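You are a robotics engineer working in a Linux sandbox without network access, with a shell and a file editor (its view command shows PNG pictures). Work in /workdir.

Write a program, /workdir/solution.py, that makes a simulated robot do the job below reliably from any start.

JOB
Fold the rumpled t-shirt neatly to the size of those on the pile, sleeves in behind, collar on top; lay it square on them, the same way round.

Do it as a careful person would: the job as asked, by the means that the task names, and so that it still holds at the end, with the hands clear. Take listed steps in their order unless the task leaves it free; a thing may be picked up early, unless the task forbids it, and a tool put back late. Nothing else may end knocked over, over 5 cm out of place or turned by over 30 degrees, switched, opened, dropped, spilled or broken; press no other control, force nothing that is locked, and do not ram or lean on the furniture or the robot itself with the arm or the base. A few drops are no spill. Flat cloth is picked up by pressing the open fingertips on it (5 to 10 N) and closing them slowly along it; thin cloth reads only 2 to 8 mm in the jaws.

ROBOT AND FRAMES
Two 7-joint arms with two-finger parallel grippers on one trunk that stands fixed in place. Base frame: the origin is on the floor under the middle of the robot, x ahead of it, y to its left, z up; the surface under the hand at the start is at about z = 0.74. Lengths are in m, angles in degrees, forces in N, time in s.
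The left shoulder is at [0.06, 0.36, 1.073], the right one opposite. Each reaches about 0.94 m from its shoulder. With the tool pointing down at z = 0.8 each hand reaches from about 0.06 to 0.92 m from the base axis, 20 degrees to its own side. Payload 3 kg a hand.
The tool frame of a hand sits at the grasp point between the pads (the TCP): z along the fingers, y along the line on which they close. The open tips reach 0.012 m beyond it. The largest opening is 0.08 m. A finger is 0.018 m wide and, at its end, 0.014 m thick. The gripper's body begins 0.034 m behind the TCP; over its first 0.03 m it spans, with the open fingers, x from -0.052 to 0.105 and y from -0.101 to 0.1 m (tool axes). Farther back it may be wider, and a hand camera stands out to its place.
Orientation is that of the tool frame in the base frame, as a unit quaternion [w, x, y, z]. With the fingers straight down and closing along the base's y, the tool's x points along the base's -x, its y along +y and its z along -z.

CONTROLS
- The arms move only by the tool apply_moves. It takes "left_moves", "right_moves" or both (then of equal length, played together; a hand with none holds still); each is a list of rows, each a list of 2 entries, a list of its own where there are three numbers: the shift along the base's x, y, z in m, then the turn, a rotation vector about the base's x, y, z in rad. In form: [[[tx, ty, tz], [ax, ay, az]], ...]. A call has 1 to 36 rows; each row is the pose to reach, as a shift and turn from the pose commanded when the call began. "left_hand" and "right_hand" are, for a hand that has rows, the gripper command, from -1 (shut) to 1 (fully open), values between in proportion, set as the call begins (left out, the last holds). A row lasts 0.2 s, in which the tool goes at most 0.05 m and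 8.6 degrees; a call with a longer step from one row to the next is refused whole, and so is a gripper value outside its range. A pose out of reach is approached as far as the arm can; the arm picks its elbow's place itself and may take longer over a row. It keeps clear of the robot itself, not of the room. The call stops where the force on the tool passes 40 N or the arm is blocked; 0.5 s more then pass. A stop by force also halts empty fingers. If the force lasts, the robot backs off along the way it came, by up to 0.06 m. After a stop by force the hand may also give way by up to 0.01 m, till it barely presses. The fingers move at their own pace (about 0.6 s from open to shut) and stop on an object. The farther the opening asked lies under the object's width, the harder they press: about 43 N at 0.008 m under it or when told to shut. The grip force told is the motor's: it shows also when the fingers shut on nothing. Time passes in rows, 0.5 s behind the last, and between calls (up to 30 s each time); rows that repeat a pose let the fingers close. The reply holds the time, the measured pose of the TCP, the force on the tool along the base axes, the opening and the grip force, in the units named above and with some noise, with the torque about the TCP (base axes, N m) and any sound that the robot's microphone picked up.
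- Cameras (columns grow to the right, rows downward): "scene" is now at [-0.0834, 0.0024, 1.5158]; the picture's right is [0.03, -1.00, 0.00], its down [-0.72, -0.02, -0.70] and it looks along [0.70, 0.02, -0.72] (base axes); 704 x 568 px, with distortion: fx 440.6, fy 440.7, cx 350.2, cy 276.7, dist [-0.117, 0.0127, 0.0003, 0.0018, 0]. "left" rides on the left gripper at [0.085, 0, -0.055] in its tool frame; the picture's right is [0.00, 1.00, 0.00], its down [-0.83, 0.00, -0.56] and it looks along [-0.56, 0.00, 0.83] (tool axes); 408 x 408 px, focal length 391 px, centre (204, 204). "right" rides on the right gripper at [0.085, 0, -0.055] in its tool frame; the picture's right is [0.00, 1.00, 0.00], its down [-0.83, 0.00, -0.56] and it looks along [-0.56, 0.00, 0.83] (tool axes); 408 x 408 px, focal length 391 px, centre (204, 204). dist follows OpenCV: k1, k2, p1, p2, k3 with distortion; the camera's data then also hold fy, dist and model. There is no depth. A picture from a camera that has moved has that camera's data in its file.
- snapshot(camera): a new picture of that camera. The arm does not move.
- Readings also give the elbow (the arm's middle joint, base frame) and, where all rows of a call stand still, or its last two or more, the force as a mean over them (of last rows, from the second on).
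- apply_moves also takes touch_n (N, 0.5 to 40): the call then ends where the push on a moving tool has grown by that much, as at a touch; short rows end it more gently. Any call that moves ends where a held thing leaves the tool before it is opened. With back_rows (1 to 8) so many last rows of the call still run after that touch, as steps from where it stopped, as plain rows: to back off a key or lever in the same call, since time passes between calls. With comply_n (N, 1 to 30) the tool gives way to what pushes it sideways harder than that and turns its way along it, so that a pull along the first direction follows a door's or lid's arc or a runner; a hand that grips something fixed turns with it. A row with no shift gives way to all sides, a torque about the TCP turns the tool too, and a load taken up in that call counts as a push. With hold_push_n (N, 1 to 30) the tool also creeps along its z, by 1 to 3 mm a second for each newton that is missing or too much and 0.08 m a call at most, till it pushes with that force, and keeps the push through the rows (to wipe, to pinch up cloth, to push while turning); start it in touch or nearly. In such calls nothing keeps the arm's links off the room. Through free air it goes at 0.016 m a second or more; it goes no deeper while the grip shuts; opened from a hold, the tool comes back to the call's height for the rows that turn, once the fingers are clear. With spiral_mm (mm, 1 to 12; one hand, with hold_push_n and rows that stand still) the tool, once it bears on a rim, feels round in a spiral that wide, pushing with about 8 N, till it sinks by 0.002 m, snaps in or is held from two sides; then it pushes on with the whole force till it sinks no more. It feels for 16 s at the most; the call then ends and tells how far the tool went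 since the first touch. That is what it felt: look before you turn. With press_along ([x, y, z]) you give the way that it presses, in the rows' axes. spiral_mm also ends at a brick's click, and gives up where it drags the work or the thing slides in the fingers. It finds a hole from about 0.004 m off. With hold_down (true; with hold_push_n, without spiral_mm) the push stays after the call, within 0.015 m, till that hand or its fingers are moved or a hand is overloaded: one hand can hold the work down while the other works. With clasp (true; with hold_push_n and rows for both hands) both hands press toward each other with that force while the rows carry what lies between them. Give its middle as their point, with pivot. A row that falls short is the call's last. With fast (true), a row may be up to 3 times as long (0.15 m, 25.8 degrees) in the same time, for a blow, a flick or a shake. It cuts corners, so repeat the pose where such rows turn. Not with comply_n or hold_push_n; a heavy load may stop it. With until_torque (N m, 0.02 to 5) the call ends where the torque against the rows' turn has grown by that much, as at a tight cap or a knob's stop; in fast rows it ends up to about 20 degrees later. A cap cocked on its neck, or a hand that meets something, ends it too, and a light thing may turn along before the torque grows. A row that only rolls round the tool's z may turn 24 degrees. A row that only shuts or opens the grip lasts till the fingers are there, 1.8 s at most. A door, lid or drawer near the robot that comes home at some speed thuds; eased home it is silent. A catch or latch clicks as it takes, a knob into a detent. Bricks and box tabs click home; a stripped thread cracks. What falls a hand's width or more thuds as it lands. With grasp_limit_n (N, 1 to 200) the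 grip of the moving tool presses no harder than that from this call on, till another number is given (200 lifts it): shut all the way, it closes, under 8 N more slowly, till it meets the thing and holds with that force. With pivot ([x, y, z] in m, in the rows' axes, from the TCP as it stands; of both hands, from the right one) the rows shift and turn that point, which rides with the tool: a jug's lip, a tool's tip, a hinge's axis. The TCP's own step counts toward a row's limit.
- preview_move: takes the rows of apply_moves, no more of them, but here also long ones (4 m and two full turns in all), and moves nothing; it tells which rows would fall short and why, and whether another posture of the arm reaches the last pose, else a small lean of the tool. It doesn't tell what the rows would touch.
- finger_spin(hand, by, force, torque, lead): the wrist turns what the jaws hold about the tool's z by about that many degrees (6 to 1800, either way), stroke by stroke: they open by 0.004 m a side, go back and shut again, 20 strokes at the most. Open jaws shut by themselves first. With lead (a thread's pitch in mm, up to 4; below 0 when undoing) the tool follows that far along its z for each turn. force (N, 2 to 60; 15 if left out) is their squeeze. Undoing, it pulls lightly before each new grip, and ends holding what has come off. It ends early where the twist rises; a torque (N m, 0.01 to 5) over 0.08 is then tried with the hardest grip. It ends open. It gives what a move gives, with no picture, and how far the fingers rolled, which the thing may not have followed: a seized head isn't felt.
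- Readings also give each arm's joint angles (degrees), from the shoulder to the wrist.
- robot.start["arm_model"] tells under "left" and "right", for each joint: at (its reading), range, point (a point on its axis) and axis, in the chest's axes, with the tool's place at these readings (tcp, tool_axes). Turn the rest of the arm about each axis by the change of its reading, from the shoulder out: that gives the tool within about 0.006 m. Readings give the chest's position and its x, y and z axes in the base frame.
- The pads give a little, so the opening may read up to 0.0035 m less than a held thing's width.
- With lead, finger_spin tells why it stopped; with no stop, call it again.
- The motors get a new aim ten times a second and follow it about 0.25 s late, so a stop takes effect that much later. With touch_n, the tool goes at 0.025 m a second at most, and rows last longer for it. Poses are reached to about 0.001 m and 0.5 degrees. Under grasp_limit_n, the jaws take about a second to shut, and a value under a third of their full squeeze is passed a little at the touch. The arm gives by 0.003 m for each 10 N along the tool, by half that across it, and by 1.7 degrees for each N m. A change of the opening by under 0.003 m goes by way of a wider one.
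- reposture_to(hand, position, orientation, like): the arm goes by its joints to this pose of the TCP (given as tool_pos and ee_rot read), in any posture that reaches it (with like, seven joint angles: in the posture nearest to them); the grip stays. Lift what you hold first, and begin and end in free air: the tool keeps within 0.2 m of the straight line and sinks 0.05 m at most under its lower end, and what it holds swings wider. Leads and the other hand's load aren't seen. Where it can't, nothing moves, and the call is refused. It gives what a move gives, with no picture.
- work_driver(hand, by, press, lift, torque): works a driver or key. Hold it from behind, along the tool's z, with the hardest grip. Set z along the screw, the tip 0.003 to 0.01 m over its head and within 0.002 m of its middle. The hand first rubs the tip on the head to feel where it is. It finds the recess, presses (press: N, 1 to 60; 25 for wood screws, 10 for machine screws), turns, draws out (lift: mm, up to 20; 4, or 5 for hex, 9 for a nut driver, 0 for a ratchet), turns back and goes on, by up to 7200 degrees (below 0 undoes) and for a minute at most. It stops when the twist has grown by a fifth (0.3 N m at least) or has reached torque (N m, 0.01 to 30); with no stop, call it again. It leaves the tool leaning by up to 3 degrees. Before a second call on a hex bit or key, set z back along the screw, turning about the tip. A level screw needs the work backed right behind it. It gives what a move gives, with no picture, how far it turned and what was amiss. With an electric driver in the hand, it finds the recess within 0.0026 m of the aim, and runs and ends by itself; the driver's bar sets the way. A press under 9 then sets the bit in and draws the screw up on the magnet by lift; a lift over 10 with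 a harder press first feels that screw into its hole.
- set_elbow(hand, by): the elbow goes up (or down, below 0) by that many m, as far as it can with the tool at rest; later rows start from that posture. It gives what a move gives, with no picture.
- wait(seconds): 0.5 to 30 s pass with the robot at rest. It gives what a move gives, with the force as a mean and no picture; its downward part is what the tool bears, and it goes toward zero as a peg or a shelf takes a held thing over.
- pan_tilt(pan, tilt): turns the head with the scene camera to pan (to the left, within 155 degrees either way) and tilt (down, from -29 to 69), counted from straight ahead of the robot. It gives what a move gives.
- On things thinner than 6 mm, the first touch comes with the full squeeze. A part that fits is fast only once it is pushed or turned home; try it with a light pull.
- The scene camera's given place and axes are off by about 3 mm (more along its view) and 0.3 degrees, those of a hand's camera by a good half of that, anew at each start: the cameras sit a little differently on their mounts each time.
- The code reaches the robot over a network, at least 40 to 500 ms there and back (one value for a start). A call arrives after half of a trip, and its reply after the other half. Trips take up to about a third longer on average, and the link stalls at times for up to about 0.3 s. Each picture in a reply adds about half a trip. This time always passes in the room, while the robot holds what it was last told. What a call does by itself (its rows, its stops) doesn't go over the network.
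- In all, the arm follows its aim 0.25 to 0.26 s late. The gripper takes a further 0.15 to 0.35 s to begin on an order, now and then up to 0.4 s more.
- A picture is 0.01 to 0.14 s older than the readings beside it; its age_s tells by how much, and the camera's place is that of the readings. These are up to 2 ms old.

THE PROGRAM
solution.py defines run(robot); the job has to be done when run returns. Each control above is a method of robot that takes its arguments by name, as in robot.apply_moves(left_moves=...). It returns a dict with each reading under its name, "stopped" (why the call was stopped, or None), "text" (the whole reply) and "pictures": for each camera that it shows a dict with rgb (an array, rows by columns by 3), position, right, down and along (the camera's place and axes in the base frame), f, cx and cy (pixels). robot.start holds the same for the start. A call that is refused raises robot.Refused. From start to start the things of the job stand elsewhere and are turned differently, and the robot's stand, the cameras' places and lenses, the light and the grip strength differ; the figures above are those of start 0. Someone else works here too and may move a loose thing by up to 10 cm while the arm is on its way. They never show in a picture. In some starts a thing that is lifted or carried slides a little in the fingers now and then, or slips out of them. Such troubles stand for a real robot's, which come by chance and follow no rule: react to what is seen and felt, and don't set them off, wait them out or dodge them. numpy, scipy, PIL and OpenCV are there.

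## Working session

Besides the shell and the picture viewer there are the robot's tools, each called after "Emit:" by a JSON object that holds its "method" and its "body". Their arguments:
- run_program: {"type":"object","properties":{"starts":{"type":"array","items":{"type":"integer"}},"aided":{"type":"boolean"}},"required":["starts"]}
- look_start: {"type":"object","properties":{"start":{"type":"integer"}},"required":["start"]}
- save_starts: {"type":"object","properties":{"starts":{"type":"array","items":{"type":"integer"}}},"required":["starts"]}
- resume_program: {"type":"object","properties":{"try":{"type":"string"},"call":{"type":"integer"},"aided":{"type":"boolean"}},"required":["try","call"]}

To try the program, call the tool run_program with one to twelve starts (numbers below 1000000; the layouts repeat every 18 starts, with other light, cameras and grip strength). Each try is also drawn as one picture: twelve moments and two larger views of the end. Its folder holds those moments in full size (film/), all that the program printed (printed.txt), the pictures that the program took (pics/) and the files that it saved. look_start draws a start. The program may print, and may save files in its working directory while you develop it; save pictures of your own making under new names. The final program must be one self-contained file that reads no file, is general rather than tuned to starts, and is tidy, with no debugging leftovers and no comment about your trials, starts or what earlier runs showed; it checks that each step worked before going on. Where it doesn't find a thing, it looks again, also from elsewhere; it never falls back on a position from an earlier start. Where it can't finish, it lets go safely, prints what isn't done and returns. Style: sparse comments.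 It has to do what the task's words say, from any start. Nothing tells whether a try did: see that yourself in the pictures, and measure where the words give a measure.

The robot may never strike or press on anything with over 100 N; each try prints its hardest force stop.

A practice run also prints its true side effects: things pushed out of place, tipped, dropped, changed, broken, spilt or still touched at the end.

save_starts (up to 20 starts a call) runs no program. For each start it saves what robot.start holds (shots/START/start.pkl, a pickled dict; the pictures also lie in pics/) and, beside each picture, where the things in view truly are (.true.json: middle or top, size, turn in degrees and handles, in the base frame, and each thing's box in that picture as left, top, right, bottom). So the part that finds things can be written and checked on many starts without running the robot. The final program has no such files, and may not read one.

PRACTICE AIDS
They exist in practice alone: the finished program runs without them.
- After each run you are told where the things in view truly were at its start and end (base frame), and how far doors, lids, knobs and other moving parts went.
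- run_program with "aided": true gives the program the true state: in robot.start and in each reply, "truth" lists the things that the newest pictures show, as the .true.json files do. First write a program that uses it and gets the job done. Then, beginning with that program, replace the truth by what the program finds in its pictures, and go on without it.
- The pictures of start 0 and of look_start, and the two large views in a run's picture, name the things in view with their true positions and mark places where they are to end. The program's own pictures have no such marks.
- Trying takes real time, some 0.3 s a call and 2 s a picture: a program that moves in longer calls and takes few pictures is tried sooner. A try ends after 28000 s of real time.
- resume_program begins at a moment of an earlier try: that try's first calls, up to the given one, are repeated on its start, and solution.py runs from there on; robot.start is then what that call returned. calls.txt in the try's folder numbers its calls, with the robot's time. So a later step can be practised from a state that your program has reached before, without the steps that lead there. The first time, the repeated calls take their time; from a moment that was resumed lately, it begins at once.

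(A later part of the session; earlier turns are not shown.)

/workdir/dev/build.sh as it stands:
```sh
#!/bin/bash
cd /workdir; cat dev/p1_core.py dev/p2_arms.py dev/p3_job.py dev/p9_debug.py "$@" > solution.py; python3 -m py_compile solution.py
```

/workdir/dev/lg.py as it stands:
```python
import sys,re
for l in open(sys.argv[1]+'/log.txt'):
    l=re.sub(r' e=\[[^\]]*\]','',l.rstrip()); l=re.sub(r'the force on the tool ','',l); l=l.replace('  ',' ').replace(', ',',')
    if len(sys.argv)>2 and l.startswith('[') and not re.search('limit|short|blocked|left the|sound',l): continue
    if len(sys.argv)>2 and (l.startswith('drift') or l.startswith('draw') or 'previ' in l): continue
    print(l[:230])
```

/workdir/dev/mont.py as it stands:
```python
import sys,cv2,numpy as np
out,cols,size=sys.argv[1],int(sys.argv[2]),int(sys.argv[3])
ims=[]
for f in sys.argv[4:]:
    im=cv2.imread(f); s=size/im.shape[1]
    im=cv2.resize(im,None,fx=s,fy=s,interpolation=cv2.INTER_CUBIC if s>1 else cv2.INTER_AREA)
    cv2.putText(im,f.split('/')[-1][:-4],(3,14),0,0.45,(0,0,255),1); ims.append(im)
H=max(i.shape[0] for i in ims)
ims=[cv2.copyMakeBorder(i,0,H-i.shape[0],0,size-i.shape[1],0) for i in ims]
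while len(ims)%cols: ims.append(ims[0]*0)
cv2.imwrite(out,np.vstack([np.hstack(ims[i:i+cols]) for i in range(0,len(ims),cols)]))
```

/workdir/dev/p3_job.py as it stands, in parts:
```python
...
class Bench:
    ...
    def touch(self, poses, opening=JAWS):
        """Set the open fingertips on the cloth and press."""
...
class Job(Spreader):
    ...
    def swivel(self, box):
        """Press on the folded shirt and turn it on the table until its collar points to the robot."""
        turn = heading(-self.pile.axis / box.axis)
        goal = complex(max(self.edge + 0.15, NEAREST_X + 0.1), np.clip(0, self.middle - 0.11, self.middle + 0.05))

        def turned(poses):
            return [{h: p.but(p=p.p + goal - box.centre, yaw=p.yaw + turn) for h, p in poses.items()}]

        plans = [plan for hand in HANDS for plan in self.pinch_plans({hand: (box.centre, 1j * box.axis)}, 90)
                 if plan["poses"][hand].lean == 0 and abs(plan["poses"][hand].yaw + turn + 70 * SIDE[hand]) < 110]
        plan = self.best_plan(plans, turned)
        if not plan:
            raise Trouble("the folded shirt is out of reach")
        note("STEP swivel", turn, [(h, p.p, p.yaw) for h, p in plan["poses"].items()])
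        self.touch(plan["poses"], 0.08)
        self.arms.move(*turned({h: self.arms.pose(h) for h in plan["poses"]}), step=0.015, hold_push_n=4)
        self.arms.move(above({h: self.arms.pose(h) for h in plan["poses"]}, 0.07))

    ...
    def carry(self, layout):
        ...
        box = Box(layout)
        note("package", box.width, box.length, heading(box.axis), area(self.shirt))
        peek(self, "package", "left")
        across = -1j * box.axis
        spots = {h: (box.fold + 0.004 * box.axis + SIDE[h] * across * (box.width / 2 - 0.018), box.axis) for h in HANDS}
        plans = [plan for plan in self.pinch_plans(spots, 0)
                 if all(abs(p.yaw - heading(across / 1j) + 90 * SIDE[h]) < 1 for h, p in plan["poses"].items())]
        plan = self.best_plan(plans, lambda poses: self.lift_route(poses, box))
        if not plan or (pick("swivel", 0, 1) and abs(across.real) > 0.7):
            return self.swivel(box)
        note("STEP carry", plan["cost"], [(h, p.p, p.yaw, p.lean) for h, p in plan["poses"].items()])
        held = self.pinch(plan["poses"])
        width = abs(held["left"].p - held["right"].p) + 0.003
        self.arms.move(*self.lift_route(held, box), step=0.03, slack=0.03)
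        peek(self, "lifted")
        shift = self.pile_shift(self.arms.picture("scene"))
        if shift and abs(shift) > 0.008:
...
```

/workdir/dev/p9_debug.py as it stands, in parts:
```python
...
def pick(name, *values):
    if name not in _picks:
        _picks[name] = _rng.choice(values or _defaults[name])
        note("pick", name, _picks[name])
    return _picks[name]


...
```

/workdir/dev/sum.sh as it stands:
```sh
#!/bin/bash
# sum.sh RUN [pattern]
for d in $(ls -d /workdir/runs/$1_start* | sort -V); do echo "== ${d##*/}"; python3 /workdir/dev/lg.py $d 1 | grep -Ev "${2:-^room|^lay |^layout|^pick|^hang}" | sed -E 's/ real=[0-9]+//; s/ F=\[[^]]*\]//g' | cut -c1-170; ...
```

Emit:
{"method": "run_program", "body": {"starts": [0,3,5,6,8,11,17]}}

```text
start 0: the program ran to its end; ended at 89 s after 39 calls; force stops 0; side effects: none; picture: runs/017_start0/film.png
truly, at the start (base frame, m): teal t-shirt middle [0.662, -0.037, 0.762]; folded teal t-shirt middle [0.615, -0.329, 0.771], turned -89.0 degrees; folded teal t-shirt middle [0.625, -0.325, 0.75], turned -91.0 degrees; capacitor block middle [0.63, -0.541, 0.766], turned -90.0 degrees; power resistor block middle [0.565, -0.541, 0.762], turned -90.0 degrees; diode block middle [0.695, -0.541, 0.76], turned 90.0 degrees; yellow lamp block middle [0.76, -0.541, 0.763], turned -90.0 degrees; toggle block middle [0.63, -0.593, 0.765], turned 90.0 degrees; diode block middle [0.565, -0.593, 0.76], turned -90.0 degrees
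truly, at the end (base frame, m): teal t-shirt middle [0.662, -0.037, 0.762]; folded teal t-shirt middle [0.615, -0.329, 0.771], turned -89.0 degrees; folded teal t-shirt middle [0.625, -0.325, 0.75], turned -91.0 degrees; switch block middle [0.725, 0.405, 0.749], turned -90.0 degrees; saddle clip middle [0.785, 0.405, 0.749], turned -90.0 degrees

start 3: the program ran to its end; ended at 89 s after 38 calls; force stops 0; side effects: none; picture: runs/017_start3/film.png
truly, at the start (base frame, m): teal t-shirt middle [0.649, 0.061, 0.762]; folded teal t-shirt middle [0.565, -0.229, 0.771], turned -89.0 degrees; folded teal t-shirt middle [0.575, -0.225, 0.75], turned -91.0 degrees; capacitor block middle [0.58, -0.441, 0.766], turned -90.0 degrees; power resistor block middle [0.515, -0.441, 0.762], turned -90.0 degrees; diode block middle [0.645, -0.441, 0.76], turned 90.0 degrees; toggle block middle [0.58, -0.493, 0.765], turned 90.0 degrees; diode block middle [0.515, -0.493, 0.76], turned -90.0 degrees; yellow lamp block middle [0.71, -0.441, 0.763], turned -90.0 degrees; dimmer block middle [0.645, -0.493, 0.764], turned -90.0 degrees; switch block middle [0.675, 0.505, 0.749], turned -90.0 degrees; saddle clip middle [0.735, 0.505, 0.749], turned -90.0 degrees; buzzer block middle [0.71, -0.493, 0.762], turned -90.0 degrees; power resistor block middle [0.775, -0.441, 0.762], turned -90.0 degrees; bulb block middle [0.775, -0.493, 0.766], turned 90.0 degrees; buggy motor middle [0.805, 0.532, 0.747], turned -180.0 degrees
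truly, at the end (base frame, m): teal t-shirt middle [0.649, 0.061, 0.762]; folded teal t-shirt middle [0.565, -0.229, 0.771], turned -89.0 degrees; folded teal t-shirt middle [0.575, -0.225, 0.75], turned -91.0 degrees; switch block middle [0.675, 0.505, 0.749], turned -90.0 degrees; saddle clip middle [0.735, 0.505, 0.749], turned -90.0 degrees

start 5: the program ran to its end; ended at 73 s after 32 calls; force stops 0; side effects: none; picture: runs/017_start5/film.png
truly, at the start (base frame, m): teal t-shirt middle [0.719, 0.063, 0.762]; folded teal t-shirt middle [0.665, -0.279, 0.771], turned -89.0 degrees; folded teal t-shirt middle [0.675, -0.275, 0.75], turned -91.0 degrees; power resistor block middle [0.615, -0.491, 0.762], turned -90.0 degrees; capacitor block middle [0.68, -0.491, 0.766], turned -90.0 degrees; diode block middle [0.745, -0.491, 0.76], turned 90.0 degrees; diode block middle [0.615, -0.543, 0.76], turned -90.0 degrees
truly, at the end (base frame, m): teal t-shirt middle [0.719, 0.063, 0.762]; folded teal t-shirt middle [0.665, -0.279, 0.771], turned -89.0 degrees; folded teal t-shirt middle [0.675, -0.275, 0.75], turned -91.0 degrees; switch block middle [0.775, 0.455, 0.749], turned -90.0 degrees; saddle clip middle [0.835, 0.455, 0.749], turned -90.0 degrees

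start 6: the program ran to its end; ended at 80 s after 39 calls; force stops 0; side effects: none; picture: runs/017_start6/film.png
truly, at the start (base frame, m): teal t-shirt middle [0.531, -0.027, 0.762]; folded teal t-shirt middle [0.465, -0.33, 0.771], turned -89.0 degrees; folded teal t-shirt middle [0.475, -0.326, 0.75], turned -91.0 degrees; saddle clip middle [0.635, 0.405, 0.749], turned -90.0 degrees; switch block middle [0.575, 0.405, 0.749], turned -90.0 degrees; pusher propeller middle [0.785, 0.39, 0.746], turned -90.0 degrees; buggy motor middle [0.705, 0.432, 0.747], turned 180.0 degrees; capacitor block middle [0.48, -0.541, 0.766], turned -90.0 degrees; diode block middle [0.545, -0.541, 0.76], turned 90.0 degrees; power resistor block middle [0.415, -0.541, 0.762], turned -90.0 degrees; yellow lamp block middle [0.61, -0.541, 0.763], turned -90.0 degrees; power resistor block middle [0.675, -0.541, 0.762], turned -90.0 degrees; toggle block middle [0.48, -0.593, 0.765], turned 90.0 degrees; dimmer block middle [0.545, -0.593, 0.764], turned -90.0 degrees
truly, at the end (base frame, m): teal t-shirt middle [0.531, -0.027, 0.762]; folded teal t-shirt middle [0.465, -0.33, 0.771], turned -89.0 degrees; folded teal t-shirt middle [0.475, -0.326, 0.75], turned -91.0 degrees; switch block middle [0.575, 0.405, 0.749], turned -90.0 degrees; saddle clip middle [0.635, 0.405, 0.749], turned -90.0 degrees

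start 8: the program ran to its end; ended at 87 s after 40 calls; force stops 0; side effects: none; picture: runs/017_start8/film.png
truly, at the start (base frame, m): teal t-shirt middle [0.59, -0.116, 0.762]; folded teal t-shirt middle [0.515, -0.43, 0.771], turned -89.0 degrees; folded teal t-shirt middle [0.525, -0.426, 0.75], turned -91.0 degrees; saddle clip middle [0.685, 0.305, 0.749], turned -90.0 degrees; switch block middle [0.625, 0.305, 0.749], turned -90.0 degrees; buggy motor middle [0.755, 0.332, 0.747], turned 180.0 degrees; pusher propeller middle [0.835, 0.29, 0.746], turned -90.0 degrees; power resistor block middle [0.465, -0.641, 0.762], turned -90.0 degrees; capacitor block middle [0.53, -0.641, 0.766], turned -90.0 degrees
truly, at the end (base frame, m): teal t-shirt middle [0.59, -0.116, 0.762]; folded teal t-shirt middle [0.515, -0.43, 0.771], turned -89.0 degrees; folded teal t-shirt middle [0.525, -0.426, 0.75], turned -91.0 degrees; switch block middle [0.625, 0.305, 0.749], turned -90.0 degrees; saddle clip middle [0.685, 0.305, 0.749], turned -90.0 degrees

start 11: the program ran to its end; ended at 89 s after 38 calls; force stops 0; side effects: none; picture: runs/017_start11/film.png
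truly, at the start (base frame, m): teal t-shirt middle [0.64, -0.182, 0.762]; folded teal t-shirt middle [0.615, -0.48, 0.771], turned -89.0 degrees; folded teal t-shirt middle [0.625, -0.476, 0.75], turned -91.0 degrees; power resistor block middle [0.565, -0.691, 0.762], turned -90.0 degrees; capacitor block middle [0.63, -0.691, 0.766], turned -90.0 degrees; switch block middle [0.725, 0.255, 0.749], turned -90.0 degrees; diode block middle [0.695, -0.691, 0.76], turned 90.0 degrees; diode block middle [0.565, -0.743, 0.76], turned -90.0 degrees
truly, at the end (base frame, m): teal t-shirt middle [0.64, -0.182, 0.762]; folded teal t-shirt middle [0.615, -0.48, 0.771], turned -89.0 degrees; folded teal t-shirt middle [0.625, -0.476, 0.75], turned -91.0 degrees; switch block middle [0.725, 0.255, 0.749], turned -90.0 degrees; saddle clip middle [0.785, 0.255, 0.749], turned -90.0 degrees

start 17: the program ran to its end; ended at 30 s after 18 calls; force stops 0; side effects: none; picture: runs/017_start17/film.png
truly, at the start (base frame, m): teal t-shirt middle [0.583, 0.263, 0.762]; folded teal t-shirt middle [0.565, -0.03, 0.771], turned -89.0 degrees; folded teal t-shirt middle [0.575, -0.026, 0.75], turned -91.0 degrees; diode block middle [0.645, -0.241, 0.76], turned 90.0 degrees; capacitor block middle [0.58, -0.241, 0.766], turned -90.0 degrees; yellow lamp block middle [0.71, -0.241, 0.763], turned -90.0 degrees; power resistor block middle [0.515, -0.241, 0.762], turned -90.0 degrees; power resistor block middle [0.775, -0.241, 0.762], turned -90.0 degrees; dimmer block middle [0.645, -0.293, 0.764], turned -90.0 degrees; toggle block middle [0.58, -0.293, 0.765], turned 90.0 degrees; buzzer block middle [0.71, -0.293, 0.762], turned -90.0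 degrees; diode block middle [0.515, -0.293, 0.76], turned -90.0 degrees; bulb block middle [0.775, -0.293, 0.766], turned 90.0 degrees
truly, at the end (base frame, m): teal t-shirt middle [0.583, 0.263, 0.762]; folded teal t-shirt middle [0.565, -0.03, 0.771], turned -89.0 degrees; folded teal t-shirt middle [0.575, -0.026, 0.75], turned -91.0 degrees; switch block middle [0.675, 0.705, 0.749], turned -90.0 degrees; saddle clip middle [0.735, 0.705, 0.749], turned -90.0 degrees
```

```bash
cd /workdir; dev/sum.sh 017 '^posture|^pile' | sed -E 's/l:\[[^]]*\] w=[0-9.]+ r:\[[^]]*\] w=[0-9.]+//; s/out of reach,approached as far as the arm can//'
```

```text
== 017_start0
HALF (-0-1j) [[left,(0.589+0.248j),0.0,(-30+0j)],[right,(0.437+0.248j),0.0,0j]]
CARRY (-0-1j) [[left,(0.436+0.034j),0.0,(14+0j)],[right,(0.59+0.034j),180.0,(-14+0j)]]
SHORT 0
SHORT 0
HALF 1j [[left,(0.437-0.172j),-180.0,(30+0j)],[right,(0.589-0.172j),180.0,(-0+0j)]]
CARRY 1j [[left,(0.59+0.042j),-180.0,(-7-0j)],[right,(0.436+0.042j),0.0,(14+0j)]]
== 017_start3
HALF (-0-1j) [[left,(0.571+0.349j),0.0,(-20+0j)],[right,(0.419+0.349j),0.0,(14+0j)]]
CARRY (-0-1j) [[left,(0.418+0.135j),0.0,(14+0j)],[right,(0.572+0.135j),180.0,(-14+0j)]]
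SHORT 0
SHORT 0
HALF 1j [[left,(0.571-0.071j),-180.0,-0j],[right,(0.419-0.071j),180.0,(30-0j)]]
CARRY 1j [[left,(0.572+0.143j),-180.0,(-7-0j)],[right,(0.418+0.143j),0.0,(14+0j)]]
== 017_start5
HALF (-0-1j) [[left,(0.627+0.302j),0.0,(-30+0j)],[right,(0.475+0.302j),0.0,0j]]
CARRY (-0-1j) [[left,(0.474+0.088j),0.0,(14+0j)],[right,(0.628+0.088j),180.0,(-14+0j)]]
[21] apply t=35.9 ['left hand : row 6 (row 6: the arm would meet the other arm; short by 0.025 m and 0.0 degrees)'] l:[0.473,
TROUBLE a move ended 0.127 m short (out of reach)
HALF 1j [[left,(0.627-0.118j),-180.0,-0j],[right,(0.475-0.118j),180.0,(30-0j)]]
CARRY 1j [[left,(0.628+0.096j),-180.0,(-7-0j)],[right,(0.474+0.096j),0.0,(14+0j)]]
== 017_start6
HALF (-0-1j) [[left,(0.571+0.245j),0.0,(-30+0j)],[right,(0.419+0.245j),0.0,0j]]
CARRY (-0-1j) None
CARRY (-1+0j) [[left,(0.564+0.077j),-90.0,-7j],[right,(0.564-0.077j),90.0,14j]]
SHORT 0
SHORT 0
HALF 1j [[left,(0.571-0.175j),-180.0,(-14-0j)],[right,(0.419-0.175j),0.0,(7+0j)]]
CARRY 1j [[left,(0.572+0.039j),-180.0,(-7-0j)],[right,(0.418+0.039j),0.0,(14+0j)]]
== 017_start8
HALF (-0-1j) [[left,(0.419+0.151j),0.0,(14+0j)],[right,(0.571+0.151j),180.0,(-7+0j)]]
CARRY (-0-1j) None
CARRY (-1+0j) [[left,(0.564+0.068j),-90.0,-7j],[right,(0.564-0.086j),90.0,14j]]
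SHORT 0
SHORT 0
HALF 1j [[left,(0.419-0.269j),-180.0,(30+0j)],[right,(0.571-0.269j),180.0,(-0+0j)]]
CARRY 1j [[left,(0.572-0.055j),-180.0,(-7-0j)],[right,(0.418-0.055j),0.0,(14+0j)]]
== 017_start11
HALF (-0-1j) [[left,(0.435+0.099j),0.0,(14+0j)],[right,(0.587+0.099j),180.0,(-7+0j)]]
CARRY (-0-1j) None
CARRY (-1+0j) [[left,(0.65+0.016j),-90.0,-7j],[right,(0.65-0.138j),90.0,14j]]
SHORT 0.13
SHORT 0.13
HALF 1j [[left,(0.435-0.321j),-180.0,(30+0j)],[right,(0.587-0.321j),180.0,(-0+0j)]]
CARRY 1j [[left,(0.588-0.107j),-180.0,(-7-0j)],[right,(0.434-0.107j),0.0,(14+0j)]]
== 017_start17
HALF (-0-1j) None
CARRY (-0-1j) None
CARRY (-1+0j) None
HALF 1j None
CARRY 1j [[left,(0.532+0.344j),-180.0,(-14-0j)],[right,(0.378+0.344j),0.0,(7+0j)]]
```

```bash
cd /workdir; cat > dev/ed.py <<'E'
def sub(path, old, new):
    s=open(path).read(); assert s.count(old)==1,(path,old,s.count(old)); open(path,'w').write(s.replace(old,new))
def between(path, a, b, new):
    s=open(path).read(); i=s.index(a); j=s.index(b,i) if b else len(s); open(path,'w').write(s[:i]+new+s[j:])
P1,P2,P3,P9='/workdir/dev/p1_core.py','/workdir/dev/p2_arms.py','/workdir/dev/p3_job.py','/workdir/dev/p9_debug.py'
E
python3 - <<'E'
import sys; sys.path.insert(0,'dev'); from ed import *
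sub(P3,'np.clip(0, self.middle - 0.11, self.middle + 0.05))','np.clip(0, self.middle - 0.06, self.middle + 0.05))')
sub(P3,'''        self.touch(plan["poses"], 0.08)
''','''        self.touch(plan["poses"], 0.08)
        self.axis = -self.pile.axis
''')
sub(P3,'(pick("swivel", 0, 1) and abs(across.real) > 0.7)','across.real < -0.7')
E
dev/build.sh; (python3 dev/mock.py 1 2 5 & python3 dev/mock.py 1 9 17; wait) 2>&1 | sed -E 's/\[\[(left|right)[^|]*//g' | cut -c1-1200
```

```text
9 STEP edge 1.24 0.306 0.45 | lay_away (0.848-0.004j) 0.45 | STEP crease 0.025 | lay_toward (0.478-0.004j) (0.937-0.004j) 0.339 | STEP turn 1 0.497 | STEP turn 2 2.573 | STEP swivel -90.426 | STEP carry 0.7 | shift 0j short 0.1 | STEP nudge 0.1j | FINAL 0.015 (0.017-0.007j) (-0.111-0.097j) (0.119+0.099j) 0.0 0.995
17 STEP edge 1.446 0.307 0.45 | lay_toward (0.37+0.344j) (0.77+0.344j) 0.45 | STEP crease 0.149 | lay_toward (0.37+0.344j) (0.818+0.344j) 0.338 | STEP turn 1 0.023 | STEP turn 2 10.127 | STEP carry 2.101 | shift 0j short 0 | FINAL 0.015 (0.016+0.011j) (-0.111-0.096j) (0.117+0.098j) 0.0 1.002
2 STEP edge 1.362 0.307 0.45 | lay_away (0.818+0.096j) 0.45 | STEP crease 0.023 | lay_toward (0.428+0.096j) (0.887+0.096j) 0.339 | STEP turn 1 0.032 | STEP turn 2 2.161 | STEP swivel -90.25 | STEP carry 0.7 | shift 0j short 0 | FINAL 0.015 (0.018-0.007j) (-0.111-0.097j) (0.119+0.099j) 0.0 0.998
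5 STEP edge 3.049 0.306 0.45 | lay_toward (0.468+0.096j) (0.898+0.096j) 0.45 | STEP edge -0.233 0.37 0.4 | lay_away (0.828+0.096j) 0.4 | STEP edge -2.128 0.37 0.4 | lay_toward (0.468+0.096j) (0.918+0.096j) 0.4 | STEP ends | lay_away (0.848+0.096j) 0.45 | STEP edge 4.777 0.288 0.435 | lay_toward (0.468+0.096j) (0.893+0.096j) 0.435 | STEP edge 4.0 0.288 0.435 | lay_toward (0.468+0.096j) (0.893+0.096j) 0.435 | STEP edge 4.0 0.288 0.435 | lay_toward (0.468+0.096j) (0.893+0.096j) 0.435 | STEP edge 4.0 0.288 0.435 | lay_toward (0.468+0.096j) (0.893+0.096j) 0.435 | STEP edge 4.0 0.288 0.435 | lay_toward (0.468+0.096j) (0.893+0.096j) 0.435
```

Emit:
{"method": "run_program", "body": {"starts": [36,37,39,41,42,44,45,47,48,51,52,53]}}

```text
start 36: the program ran to its end; ended at 352 s after 204 calls; force stops 1, the hardest at 40 N; side effects: none; picture: runs/018_start36/film.png
truly, at the start (base frame, m): teal t-shirt middle [0.662, -0.037, 0.762]; folded teal t-shirt middle [0.615, -0.33, 0.771], turned -89.0 degrees; folded teal t-shirt middle [0.625, -0.326, 0.75], turned -91.0 degrees; power resistor block middle [0.565, -0.541, 0.762], turned -90.0 degrees; switch block middle [0.725, 0.405, 0.749], turned -90.0 degrees; capacitor block middle [0.63, -0.541, 0.766], turned -90.0 degrees; saddle clip middle [0.785, 0.405, 0.749], turned -90.0 degrees; diode block middle [0.565, -0.593, 0.76], turned -90.0 degrees; diode block middle [0.695, -0.541, 0.76], turned 90.0 degrees; toggle block middle [0.63, -0.593, 0.765], turned 90.0 degrees; buggy motor middle [0.855, 0.432, 0.747], turned 180.0 degrees
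truly, at the end (base frame, m): teal t-shirt middle [0.599, -0.333, 0.793]; folded teal t-shirt middle [0.615, -0.33, 0.771], turned -89.0 degrees; folded teal t-shirt middle [0.625, -0.326, 0.75], turned -91.0 degrees; switch block middle [0.725, 0.405, 0.749], turned -90.0 degrees; saddle clip middle [0.785, 0.405, 0.749], turned -90.0 degrees

start 37: the program ran to its end; ended at 375 s after 194 calls; force stops 0; side effects: none; picture: runs/018_start37/film.png
truly, at the start (base frame, m): teal t-shirt middle [0.593, -0.026, 0.762]; folded teal t-shirt middle [0.515, -0.329, 0.771], turned -89.0 degrees; folded teal t-shirt middle [0.525, -0.325, 0.75], turned -91.0 degrees; switch block middle [0.625, 0.405, 0.749], turned -90.0 degrees; saddle clip middle [0.685, 0.405, 0.749], turned -90.0 degrees; capacitor block middle [0.53, -0.541, 0.766], turned -90.0 degrees; diode block middle [0.595, -0.541, 0.76], turned 90.0 degrees; buggy motor middle [0.755, 0.432, 0.747], turned -180.0 degrees; yellow lamp block middle [0.66, -0.541, 0.763], turned -90.0 degrees; power resistor block middle [0.465, -0.541, 0.762], turned -90.0 degrees; power resistor block middle [0.725, -0.541, 0.762], turned -90.0 degrees; pusher propeller middle [0.835, 0.39, 0.746], turned -90.0 degrees
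truly, at the end (base frame, m): teal t-shirt middle [0.498, -0.334, 0.795]; folded teal t-shirt middle [0.515, -0.329, 0.771], turned -89.0 degrees; folded teal t-shirt middle [0.525, -0.325, 0.75], turned -91.0 degrees; switch block middle [0.625, 0.405, 0.749], turned -90.0 degrees; saddle clip middle [0.685, 0.405, 0.749], turned -90.0 degrees

start 39: the program ran to its end; ended at 279 s after 165 calls; force stops 0; side effects: none; picture: runs/018_start39/film.png
truly, at the start (base frame, m): teal t-shirt middle [0.649, 0.061, 0.762]; folded teal t-shirt middle [0.565, -0.229, 0.771], turned -89.0 degrees; folded teal t-shirt middle [0.575, -0.225, 0.75], turned -91.0 degrees; switch block middle [0.675, 0.505, 0.749], turned -90.0 degrees; saddle clip middle [0.735, 0.505, 0.749], turned -90.0 degrees; power resistor block middle [0.515, -0.441, 0.762], turned -90.0 degrees; capacitor block middle [0.58, -0.441, 0.766], turned -90.0 degrees; buggy motor middle [0.805, 0.532, 0.747], turned -180.0 degrees; diode block middle [0.645, -0.441, 0.76], turned 90.0 degrees
truly, at the end (base frame, m): teal t-shirt middle [0.551, -0.234, 0.794]; folded teal t-shirt middle [0.565, -0.229, 0.771], turned -89.0 degrees; folded teal t-shirt middle [0.575, -0.225, 0.75], turned -91.0 degrees; switch block middle [0.675, 0.505, 0.749], turned -90.0 degrees; saddle clip middle [0.735, 0.505, 0.749], turned -90.0 degrees

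start 41: the program ran to its end; ended at 273 s after 155 calls; force stops 0; side effects: none; picture: runs/018_start41/film.png
truly, at the start (base frame, m): teal t-shirt middle [0.719, 0.063, 0.762]; folded teal t-shirt middle [0.665, -0.279, 0.771], turned -89.0 degrees; folded teal t-shirt middle [0.675, -0.275, 0.75], turned -91.0 degrees; power resistor block middle [0.615, -0.491, 0.762], turned -90.0 degrees; capacitor block middle [0.68, -0.491, 0.766], turned -90.0 degrees; diode block middle [0.615, -0.543, 0.76], turned -90.0 degrees; diode block middle [0.745, -0.491, 0.76], turned 90.0 degrees; toggle block middle [0.68, -0.543, 0.765], turned 90.0 degrees
truly, at the end (base frame, m): teal t-shirt middle [0.652, -0.283, 0.794]; folded teal t-shirt middle [0.665, -0.279, 0.771], turned -89.0 degrees; folded teal t-shirt middle [0.675, -0.275, 0.75], turned -91.0 degrees; switch block middle [0.775, 0.455, 0.749], turned -90.0 degrees; saddle clip middle [0.835, 0.455, 0.749], turned -90.0 degrees

start 42: the program ran to its end; ended at 342 s after 164 calls; force stops 0; side effects: none; picture: runs/018_start42/film.png
truly, at the start (base frame, m): teal t-shirt middle [0.531, -0.027, 0.762]; folded teal t-shirt middle [0.465, -0.33, 0.771], turned -89.0 degrees; folded teal t-shirt middle [0.475, -0.325, 0.75], turned -91.0 degrees; saddle clip middle [0.635, 0.405, 0.749], turned -90.0 degrees; switch block middle [0.575, 0.405, 0.749], turned -90.0 degrees; buggy motor middle [0.705, 0.432, 0.747], turned -180.0 degrees; diode block middle [0.545, -0.541, 0.76], turned 90.0 degrees; capacitor block middle [0.48, -0.541, 0.766], turned -90.0 degrees; pusher propeller middle [0.785, 0.39, 0.746], turned -90.0 degrees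; yellow lamp block middle [0.61, -0.541, 0.763], turned -90.0 degrees; power resistor block middle [0.415, -0.541, 0.762], turned -90.0 degrees; power resistor block middle [0.675, -0.541, 0.762], turned -90.0 degrees; dimmer block middle [0.545, -0.593, 0.764], turned -90.0 degrees; toggle block middle [0.48, -0.593, 0.765], turned 90.0 degrees; buzzer block middle [0.61, -0.593, 0.762], turned -90.0 degrees; diode block middle [0.415, -0.593, 0.76], turned -90.0 degrees
truly, at the end (base frame, m): teal t-shirt middle [0.461, -0.32, 0.789]; folded teal t-shirt middle [0.465, -0.33, 0.771], turned -89.0 degrees; folded teal t-shirt middle [0.475, -0.325, 0.75], turned -91.0 degrees; switch block middle [0.575, 0.405, 0.749], turned -90.0 degrees; saddle clip middle [0.635, 0.405, 0.749], turned -90.0 degrees

start 44: the program ran to its end; ended at 234 s after 130 calls; force stops 0; side effects: none; picture: runs/018_start44/film.png
truly, at the start (base frame, m): teal t-shirt middle [0.59, -0.116, 0.762]; folded teal t-shirt middle [0.515, -0.43, 0.771], turned -89.0 degrees; folded teal t-shirt middle [0.525, -0.426, 0.75], turned -91.0 degrees
truly, at the end (base frame, m): teal t-shirt middle [0.664, -0.036, 0.744]; pusher propeller middle [0.835, 0.29, 0.746], turned -90.0 degrees; saddle clip middle [0.685, 0.305, 0.749], turned -90.0 degrees; switch block middle [0.625, 0.305, 0.749], turned -90.0 degrees; folded teal t-shirt middle [0.525, -0.426, 0.75], turned -91.0 degrees; folded teal t-shirt middle [0.515, -0.43, 0.771], turned -89.0 degrees

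start 45: the program ran to its end; ended at 259 s after 150 calls; force stops 1, the hardest at 40 N; side effects: none; picture: runs/018_start45/film.png
truly, at the start (base frame, m): teal t-shirt middle [0.693, -0.079, 0.762]; folded teal t-shirt middle [0.665, -0.379, 0.771], turned -89.0 degrees; folded teal t-shirt middle [0.675, -0.375, 0.75], turned -91.0 degrees; power resistor block middle [0.615, -0.591, 0.762], turned -90.0 degrees; capacitor block middle [0.68, -0.591, 0.766], turned -90.0 degrees; switch block middle [0.775, 0.355, 0.749], turned -90.0 degrees; diode block middle [0.615, -0.643, 0.76], turned -90.0 degrees; diode block middle [0.745, -0.591, 0.76], turned 90.0 degrees; toggle block middle [0.68, -0.643, 0.765], turned 90.0 degrees; saddle clip middle [0.835, 0.355, 0.749], turned -90.0 degrees; dimmer block middle [0.745, -0.643, 0.764], turned -90.0 degrees; yellow lamp block middle [0.81, -0.591, 0.763], turned -90.0 degrees
truly, at the end (base frame, m): teal t-shirt middle [0.759, 0.014, 0.747]; saddle clip middle [0.835, 0.355, 0.749], turned -90.0 degrees; pusher propeller middle [0.985, 0.34, 0.746], turned -90.0 degrees; switch block middle [0.775, 0.355, 0.749], turned -90.0 degrees; buggy motor middle [0.905, 0.382, 0.747], turned -180.0 degrees; folded teal t-shirt middle [0.675, -0.375, 0.75], turned -91.0 degrees; folded teal t-shirt middle [0.665, -0.379, 0.771], turned -89.0 degrees

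start 47: the program ran to its end; ended at 347 s after 208 calls; force stops 0; side effects: none; picture: runs/018_start47/film.png
truly, at the start (base frame, m): teal t-shirt middle [0.64, -0.182, 0.762]; folded teal t-shirt middle [0.615, -0.48, 0.771], turned -89.0 degrees; folded teal t-shirt middle [0.625, -0.476, 0.75], turned -91.0 degrees; power resistor block middle [0.565, -0.691, 0.762], turned -90.0 degrees; capacitor block middle [0.63, -0.691, 0.766], turned -90.0 degrees; diode block middle [0.695, -0.691, 0.76], turned 90.0 degrees; diode block middle [0.565, -0.743, 0.76], turned -90.0 degrees; toggle block middle [0.63, -0.743, 0.765], turned 90.0 degrees
truly, at the end (base frame, m): teal t-shirt middle [0.607, -0.425, 0.784]; folded teal t-shirt middle [0.615, -0.48, 0.771], turned -89.0 degrees; folded teal t-shirt middle [0.625, -0.476, 0.75], turned -91.0 degrees; switch block middle [0.725, 0.255, 0.749], turned -90.0 degrees; saddle clip middle [0.785, 0.255, 0.749], turned -90.0 degrees

start 48: the program ran to its end; ended at 361 s after 181 calls; force stops 0; side effects: none; picture: runs/018_start48/film.png
truly, at the start (base frame, m): teal t-shirt middle [0.535, -0.031, 0.762]; folded teal t-shirt middle [0.565, -0.329, 0.771], turned -89.0 degrees; folded teal t-shirt middle [0.575, -0.325, 0.75], turned -91.0 degrees; power resistor block middle [0.515, -0.541, 0.762], turned -90.0 degrees; capacitor block middle [0.58, -0.541, 0.766], turned -90.0 degrees; diode block middle [0.645, -0.541, 0.76], turned 90.0 degrees; diode block middle [0.515, -0.593, 0.76], turned -90.0 degrees; toggle block middle [0.58, -0.593, 0.765], turned 90.0 degrees; yellow lamp block middle [0.71, -0.541, 0.763], turned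 -90.0 degrees; dimmer block middle [0.645, -0.593, 0.764], turned -90.0 degrees; switch block middle [0.675, 0.405, 0.749], turned -90.0 degrees; saddle clip middle [0.735, 0.405, 0.749], turned -90.0 degrees; buzzer block middle [0.71, -0.593, 0.762], turned -90.0 degrees; power resistor block middle [0.775, -0.541, 0.762], turned -90.0 degrees; bulb block middle [0.775, -0.593, 0.766], turned 90.0 degrees; buggy motor middle [0.805, 0.432, 0.747], turned -180.0 degrees
truly, at the end (base frame, m): teal t-shirt middle [0.608, 0.113, 0.752]; switch block middle [0.675, 0.405, 0.749], turned -90.0 degrees; saddle clip middle [0.735, 0.405, 0.749], turned -90.0 degrees; folded teal t-shirt middle [0.575, -0.325, 0.75], turned -91.0 degrees; folded teal t-shirt middle [0.565, -0.329, 0.771], turned -89.0 degrees; buggy motor middle [0.805, 0.432, 0.747], turned -180.0 degrees; pusher propeller middle [0.885, 0.39, 0.746], turned -90.0 degrees; roof panel middle [0.885, 0.512, 0.754], turned -90.0 degrees; yellow lamp block middle [0.71, -0.541, 0.763], turned -90.0 degrees; diode block middle [0.645, -0.541, 0.76], turned 90.0 degrees; power resistor block middle [0.775, -0.541, 0.762], turned -90.0 degrees; capacitor block middle [0.58, -0.541, 0.766], turned -90.0 degrees; power resistor block middle [0.515, -0.541, 0.762], turned -90.0 degrees

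start 51: the program ran to its end; ended at 259 s after 155 calls; force stops 0; side effects: none; picture: runs/018_start51/film.png
truly, at the start (base frame, m): teal t-shirt middle [0.671, 0.046, 0.762]; folded teal t-shirt middle [0.615, -0.279, 0.771], turned -89.0 degrees; folded teal t-shirt middle [0.625, -0.275, 0.75], turned -91.0 degrees; power resistor block middle [0.565, -0.491, 0.762], turned -90.0 degrees; switch block middle [0.725, 0.455, 0.749], turned -90.0 degrees; capacitor block middle [0.63, -0.491, 0.766], turned -90.0 degrees; diode block middle [0.565, -0.543, 0.76], turned -90.0 degrees; saddle clip middle [0.785, 0.455, 0.749], turned -90.0 degrees; diode block middle [0.695, -0.491, 0.76], turned 90.0 degrees; toggle block middle [0.63, -0.543, 0.765], turned 90.0 degrees
truly, at the end (base frame, m): teal t-shirt middle [0.615, -0.281, 0.797]; folded teal t-shirt middle [0.615, -0.279, 0.771], turned -89.0 degrees; folded teal t-shirt middle [0.625, -0.275, 0.75], turned -91.0 degrees; switch block middle [0.725, 0.455, 0.749], turned -90.0 degrees; saddle clip middle [0.785, 0.455, 0.749], turned -90.0 degrees

start 52: the program ran to its end; ended at 328 s after 179 calls; force stops 0; side effects: none; picture: runs/018_start52/film.png
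truly, at the start (base frame, m): teal t-shirt middle [0.577, 0.061, 0.762]; folded teal t-shirt middle [0.565, -0.229, 0.771], turned -89.0 degrees; folded teal t-shirt middle [0.575, -0.225, 0.75], turned -91.0 degrees; capacitor block middle [0.58, -0.441, 0.766], turned -90.0 degrees; power resistor block middle [0.515, -0.441, 0.762], turned -90.0 degrees; diode block middle [0.645, -0.441, 0.76], turned 90.0 degrees; switch block middle [0.675, 0.505, 0.749], turned -90.0 degrees; yellow lamp block middle [0.71, -0.441, 0.763], turned -90.0 degrees; toggle block middle [0.58, -0.493, 0.765], turned 90.0 degrees; diode block middle [0.515, -0.493, 0.76], turned -90.0 degrees; saddle clip middle [0.735, 0.505, 0.749], turned -90.0 degrees; dimmer block middle [0.645, -0.493, 0.764], turned -90.0 degrees
truly, at the end (base frame, m): teal t-shirt middle [0.552, -0.235, 0.795]; folded teal t-shirt middle [0.565, -0.229, 0.771], turned -89.0 degrees; folded teal t-shirt middle [0.575, -0.225, 0.75], turned -91.0 degrees; switch block middle [0.675, 0.505, 0.749], turned -90.0 degrees; saddle clip middle [0.735, 0.505, 0.749], turned -90.0 degrees

start 53: the program ran to its end; ended at 289 s after 174 calls; force stops 0; side effects: none; picture: runs/018_start53/film.png
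truly, at the start (base frame, m): teal t-shirt middle [0.583, 0.263, 0.762]; folded teal t-shirt middle [0.565, -0.03, 0.771], turned -89.0 degrees; folded teal t-shirt middle [0.575, -0.026, 0.75], turned -91.0 degrees; power resistor block middle [0.515, -0.241, 0.762], turned -90.0 degrees; capacitor block middle [0.58, -0.241, 0.766], turned -90.0 degrees; diode block middle [0.645, -0.241, 0.76], turned 90.0 degrees
truly, at the end (base frame, m): teal t-shirt middle [0.552, -0.037, 0.796]; folded teal t-shirt middle [0.565, -0.03, 0.771], turned -89.0 degrees; folded teal t-shirt middle [0.575, -0.026, 0.75], turned -91.0 degrees; switch block middle [0.675, 0.705, 0.749], turned -90.0 degrees; saddle clip middle [0.735, 0.705, 0.749], turned -90.0 degrees
```

```bash
cd /workdir; dev/sum.sh 018 '^room|^lay_|^posture|^hang|^pile |^pick|^crease' | sed -E 's/l:\[[^]]*\] w=[0-9.]+ r:\[[^]]*\] w=[0-9.]+//; s/\[\[(left|right).*//; s/out of reach,approached as far as the arm can//' | awk '/^==/{printf "\n%s\n",$0;next}{printf "%s | ",$0}'
```

```text
== 018_start36
layout 0.21 0.206 0.196 0.0 0.0 | STEP ends | layout 0.654 0.546 0.604 0.0 0.0 | STEP edge 1.932 0.326 0.45 | [52] apply t=87.1 stopped in row 1 (right hand): passed its limit   | layout 0.404 0.525 0.573 0.0 0.005 | STEP ends | layout 0.635 0.605 0.655 0.0 0.002 | STEP edge 1.905 0.306 0.45 | layout 1.179 0.934 0.976 0.0 0.005 | STEP crease 0.026 | check 1 0.956 0.011 0.0 -89.969 [0.251,0.245,0.239,0.329,0.273] | STEP turn 1 0.033  | check 2 0.967 0.007 0.0 -91.579 [0.19,0.189,0.185,0.187,0.185] | STEP turn 2 2.402  | check 3 0.929 0.011 0.0 -91.506 [0.0,0.0,0.0,0.193,0.191] | package 0.189 0.216 -90.753 0.04 | STEP swivel -87.804  | check 3 0.933 0.012 0.0 -176.061 [0.0,0.0,0.0,0.189,0.191] | package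 0.187 0.218 -175.429 0.04 | STEP carry 0.7  | shift (-0+0j) short 0 | FINAL 0.033 (-0.004-0.006j) (-0.114-0.108j) (0.095+0.09j) 0.0 0.788 | 
== 018_start37
layout 0.22 0.203 0.192 0.0 0.0 | STEP ends | TROUBLE the trailing tip is out of reach | layout 0.416 0.344 0.411 0.0 0.001 | STEP ends | layout 0.891 0.745 0.796 0.0 0.0 | STEP edge 1.752 0.306 0.45 | layout 0.797 0.74 0.814 0.0 0.005 | STEP edge 1.085 0.306 0.45 | layout 1.076 0.908 0.956 0.001 0.006 | STEP crease 0.028 | check 1 0.949 0.017 0.0 -91.366 [0.253,0.255,0.257,0.323,0.279] | STEP turn 1 0.026  | check 2 0.973 0.005 0.0 -91.687 [0.189,0.189,0.187,0.185,0.183] | STEP turn 2 2.459  | [147] apply t=296.6 ["right hand : row 5 (row 5: the arm can't take that pose from this posture; short by 0.009 m and 3.0 deg | TROUBLE a move ended 0.396 m short (out of reach) | check 3 0.929 0.011 0.0 -90.529 [0.0,0.0,0.0,0.187,0.185] | package 0.186 0.218 -90.073 0.039 | STEP swivel -88.78  | check 3 0.906 0.011 0.0 -178.56 [0.0,0.0,0.0,0.191,0.191] | package 0.191 0.216 -177.951 0.039 | STEP carry 0.7  | shift (-0+0j) short 0 | FINAL 0.032 (0.005-0.009j) (-0.111-0.1j) (0.097+0.093j) 0.0 0.885 | 
== 018_start39
layout 0.196 0.201 0.193 0.0 0.0 | STEP ends | layout 0.705 0.601 0.661 0.0 0.003 | STEP edge 0.623 0.306 0.45 | layout 1.027 0.905 0.948 0.0 0.005 | STEP edge -2.099 0.37 0.4 | layout 1.153 0.913 0.994 0.0 0.005 | STEP crease 0.0 | check 1 0.937 0.017 0.0 88.869 [0.247,0.251,0.255,0.341,0.287] | STEP turn 1 0.043  | check 2 0.943 0.01 0.0 90.397 [0.181,0.187,0.189,0.191,0.193] | STEP turn 2 2.347  | check 3 0.91 0.012 0.0 88.453 [0.0,0.0,0.0,0.193,0.197] | package 0.192 0.22 90.015 0.04 | STEP carry 1.729  | shift (-0+0j) short 0 | FINAL 0.03 (-0.004-0.002j) (-0.115-0.109j) (0.097+0.091j) 0.0 0.86 | 
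== 018_start41
layout 0.219 0.202 0.191 0.0 0.001 | STEP ends | layout 0.396 0.465 0.521 0.0 0.0 | STEP edge 2.013 0.306 0.45 | layout 1.224 0.94 0.995 0.001 0.005 | STEP crease 1.015 | check 1 0.945 0.015 0.0 -90.526 [0.253,0.251,0.251,0.333,0.281] | STEP turn 1 0.263  | check 2 0.972 0.004 0.0 -91.444 [0.185,0.185,0.187,0.185,0.185] | STEP turn 2 2.668  | check 3 0.934 0.01 0.0 -90.068 [0.0,0.0,0.0,0.187,0.189] | package 0.186 0.217 -90.594 0.039 | STEP swivel -88.514  | check 3 0.938 0.01 0.0 -176.1 [0.0,0.0,0.0,0.185,0.189] | package 0.185 0.219 -176.757 0.04 | STEP carry 0.7  | shift (-0+0j) short 0 | FINAL 0.03 (-0-0.003j) (-0.111-0.103j) (0.095+0.093j) 0.0 0.861 | 
== 018_start42
layout 0.222 0.208 0.197 0.0 0.0 | STEP ends | layout 0.609 0.523 0.567 0.0 0.003 | STEP edge 0.891 0.321 0.45 | layout 1.066 0.921 0.963 0.0 0.005 | STEP edge -2.161 0.37 0.4 | layout 1.177 0.912 0.995 0.0 0.005 | STEP crease 0.0 | check 1 0.937 0.018 0.0 89.251 [0.253,0.255,0.257,0.337,0.289] | STEP turn 1 0.038  | check 2 0.964 0.008 0.0 91.162 [0.187,0.185,0.189,0.189,0.189] | STEP turn 2 2.115  | check 3 0.914 0.014 0.0 91.499 [0.0,0.0,0.0,0.193,0.193] | package 0.191 0.22 91.065 0.041 | STEP carry 1.516  | shift (-0-0j) short 0 | FINAL 0.024 (0.006+0.008j) (-0.113-0.119j) (0.102+0.125j) 0.003 0.874 | 
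== 018_start44
layout 0.22 0.205 0.195 0.0 0.0 | STEP ends | layout 0.384 0.385 0.456 0.001 0.0 | STEP ends | layout 0.841 0.66 0.687 0.0 0.002 | STEP edge 1.11 0.307 0.45 | layout 0.89 0.895 0.94 0.0 0.005 | STEP edge -1.497 0.37 0.4 | layout 1.012 0.883 0.976 0.0 0.005 | STEP edge 0.371 0.37 0.4 | 
== 018_start45
layout 0.201 0.204 0.197 0.0 0.0 | STEP ends | layout 0.55 0.522 0.581 0.001 0.0 | STEP edge 1.865 0.321 0.45 | [53] apply t=88.2 stopped in row 1 (right hand): passed its limit   | layout 1.186 0.945 0.99 0.0 0.005 | STEP edge -1.631 0.37 0.4 | layout 1.205 0.913 0.995 0.0 0.005 | STEP crease 0.001 | check 1 0.94 0.013 0.0 -89.62 [0.257,0.253,0.255,0.337,0.279] | STEP turn 1 0.038  | check 2 0.953 0.007 0.0 -91.037 [0.185,0.185,0.189,0.191,0.193] | STEP turn 2 2.816  | [128] apply t=221.6 ['right hand : row 7 (row 7: the arm would meet the other arm; short by 0.005 m and 0.0 degrees)'] l:[0.6 | TROUBLE a move ended 0.294 m short (out of reach) | check 3 0.617 0.118 0.0 -91.663 [0.0,0.0,0.19,0.189,0.197] | check 2 0.716 0.109 0.0 -92.033 [0.0,0.0,0.189,0.189,0.197] | layout 0.519 0.408 0.474 0.0 0.0 | STEP edge 4.002 0.288 0.435 | 
== 018_start47
layout 0.212 0.202 0.193 0.0 0.0 | STEP ends | layout 0.481 0.533 0.579 0.0 0.0 | STEP edge 1.922 0.306 0.45 | layout 1.055 0.926 0.972 0.0 0.003 | STEP edge -1.676 0.37 0.4 | layout 1.174 0.913 0.995 0.0 0.005 | STEP edge -2.331 0.37 0.4 | layout 1.073 0.899 0.988 0.0 0.004 | STEP crease 0.0 | check 1 0.968 0.007 0.0 -89.256 [0.245,0.245,0.245,0.333,0.265] | STEP turn 1 0.039  | check 2 0.95 0.008 0.0 -91.338 [0.186,0.187,0.19,0.191,0.189] | STEP turn 2 2.269  | check 3 0.909 0.011 0.0 -89.244 [0.0,0.0,0.0,0.197,0.189] | package 0.192 0.208 -90.687 0.039 | STEP swivel -88.412  | check 3 0.919 0.009 0.0 -177.402 [0.0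,0.0,0.0,0.195,0.191] | package 0.192 0.215 -178.247 0.04 | STEP carry 0.7  | shift (-0+0j) short 0.13 | STEP nudge 0.13j | FINAL 0.035 (0.024+0.028j) (-0.096-0.08j) (0.1+0.141j) 0.005 0.571 | 
== 018_start48
layout 0.203 0.204 0.193 0.0 0.0 | STEP ends | layout 0.719 0.576 0.631 0.0 0.003 | STEP edge 0.907 0.32 0.45 | layout 1.053 0.901 0.947 0.0 0.005 | STEP edge -2.068 0.37 0.4 | layout 1.183 0.912 0.996 0.0 0.005 | STEP crease 0.0 | check 1 0.938 0.02 0.0 90.021 [0.253,0.249,0.251,0.331,0.289] | STEP turn 1 0.035  | check 2 0.972 0.006 0.0 90.838 [0.183,0.183,0.181,0.183,0.183] | STEP turn 2 2.142  | check 3 0.928 0.011 0.0 92.186 [0.0,0.0,0.0,0.19,0.189] | package 0.187 0.219 91.76 0.04 | STEP carry 1.518  | [146] apply t=280.8 ['right hand : row 13 (row 13: the arm would meet the other arm; short by 0.011 m and 4.0 degrees)'] l:[0 | TROUBLE a move ended 0.097 m short (out of reach) | check 3 0.653 0.052 0.003 87.421 [0.0,0.0,0.013,0.129,0.131] | check 2 0.334 0.223 0.003 86.964 [0.127,0.121,0.025,0.0,0.0] | layout 0.19 0.186 0.214 0.0 0.003 | STEP ends | 
== 018_start51
layout 0.209 0.206 0.195 0.0 0.0 | STEP ends | layout 0.474 0.468 0.562 0.007 0.0 | STEP edge 1.747 0.306 0.45 | layout 1.258 0.949 0.997 0.0 0.005 | STEP crease 0.032 | check 1 0.94 0.012 0.0 -90.994 [0.265,0.257,0.255,0.321,0.279] | STEP turn 1 0.017  | check 2 0.972 0.005 0.0 -91.154 [0.187,0.183,0.183,0.181,0.179] | STEP turn 2 2.556  | check 3 0.94 0.012 0.0 -93.058 [0.0,0.0,0.0,0.187,0.185] | package 0.185 0.217 -92.837 0.04 | STEP swivel -85.584  | check 3 0.951 0.014 0.0 -176.581 [0.0,0.0,0.0,0.183,0.181] | package 0.182 0.219 -176.263 0.04 | STEP carry 0.933  | shift (-0+0j) short 0 | FINAL 0.031 (0.006-0.013j) (-0.106-0.104j) (0.101+0.114j) 0.001 0.839 | 
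== 018_start52
layout 0.225 0.201 0.191 0.0 0.001 | STEP ends | layout 0.407 0.425 0.483 0.0 0.001 | STEP edge 2.881 0.306 0.45 | layout 1.1 0.925 0.968 0.0 0.005 | STEP edge -2.335 0.37 0.4 | layout 1.131 0.904 0.988 0.0 0.005 | STEP crease 0.001 | check 1 0.949 0.013 0.0 -88.816 [0.251,0.253,0.255,0.337,0.279] | STEP turn 1 0.039  | check 2 0.956 0.007 0.0 -89.709 [0.173,0.179,0.185,0.189,0.193] | STEP turn 2 3.007  | check 3 0.92 0.009 0.0 -88.349 [0.0,0.0,0.0,0.191,0.195] | package 0.19 0.21 -89.488 0.039 | STEP swivel -89.282  | check 3 0.945 0.007 0.0 -176.237 [0.0,0.0,0.0,0.189,0.191] | package 0.187 0.216 -176.793 0.039 | STEP carry 0.7  | shift (-0+0j) short 0 | FINAL 0.029 (0.002-0.009j) (-0.111-0.106j) (0.096+0.089j) 0.0 0.872 | 
== 018_start53
layout 0.217 0.198 0.187 0.0 0.0 | STEP ends | layout 0.483 0.512 0.58 0.001 0.0 | STEP edge 1.251 0.306 0.45 | layout 1.111 0.931 0.983 0.0 0.005 | STEP edge -0.563 0.37 0.4 | layout 1.133 0.895 0.974 0.0 0.005 | STEP crease 0.053 | check 1 0.95 0.012 0.0 -90.092 [0.261,0.249,0.245,0.325,0.273] | STEP turn 1 4.152  | check 2 0.978 0.004 0.0 -91.678 [0.181,0.177,0.179,0.179,0.185] | STEP turn 2 10.0  | check 3 0.951 0.009 0.0 -90.051 [0.0,0.0,0.0,0.181,0.187] | package 0.181 0.214 -89.98 0.038 | STEP swivel -88.423  | check 3 0.942 0.007 0.0 -176.789 [0.0,0.0,0.0,0.189,0.187] | package 0.185 0.213 -176.077 0.039 | STEP carry 0.7  | shift (-0+0j) short 0 | FINAL 0.027 (0.002-0.001j) (-0.109-0.103j) (0.096+0.093j) 0.0 0.852 | 
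```

```bash
cd /workdir; python3 dev/mont.py pics/a.png 5 384 $(ls runs/018_start36/d01_top_right.png) $(for s in 36 37 39 41 42 47 51 52 53; do ls runs/018_start$s/d*_top_*.png | tail -1; done) runs/018_start47/d*_{over_scene,short_scene,short_right,nudged_scene}.png runs/018_start36/d*_over_scene.png; grep -h "^pile " runs/018_start*/log.txt
```

```text
pile 0.773 (0.614-0.326j) 1.443 0.176 0.215 (0.573-0.327j) 0.006 (-0.004-0.002j) 0.39 0.045
pile 0.776 (0.514-0.328j) 1.146 0.176 0.214 (0.472-0.328j) 0.006 (0.01+0.004j) 0.302 0.042
pile 0.773 (0.564-0.226j) 0.898 0.175 0.215 (0.523-0.227j) 0.006 (0.004-0.001j) 0.346 0.144
pile 0.776 (0.664-0.28j) 0.892 0.175 0.215 (0.623-0.281j) 0.006 (0.003+0.006j) 0.446 0.089
pile 0.776 (0.464-0.328j) 1.358 0.178 0.217 (0.422-0.329j) 0.006 (-0.004+0.002j) 0.242 0.043
pile 0.775 (0.516-0.428j) 1.474 0.175 0.214 (0.475-0.429j) 0.006 (-0.005+0.001j) 0.292 -0.058
pile 0.775 (0.664-0.38j) 1.214 0.175 0.215 (0.623-0.381j) 0.006 (0.003+0.004j) 0.444 -0.01
pile 0.776 (0.615-0.478j) 0.901 0.174 0.213 (0.574-0.479j) 0.005 (-0.004+0.008j) 0.392 -0.109
pile 0.776 (0.564-0.329j) 1.127 0.174 0.214 (0.524-0.33j) 0.005 (0.004-0.006j) 0.348 0.04
pile 0.775 (0.614-0.281j) 1.58 0.175 0.215 (0.574-0.282j) 0.006 (-0.001-0.002j) 0.392 0.09
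pile 0.777 (0.565-0.228j) 1.23 0.175 0.215 (0.524-0.228j) 0.006 (-0.008+0.003j) 0.338 0.142
pile 0.775 (0.565-0.031j) 1.597 0.172 0.212 (0.524-0.032j) 0.005 (-0.008+0.002j) 0.338 0.338
```

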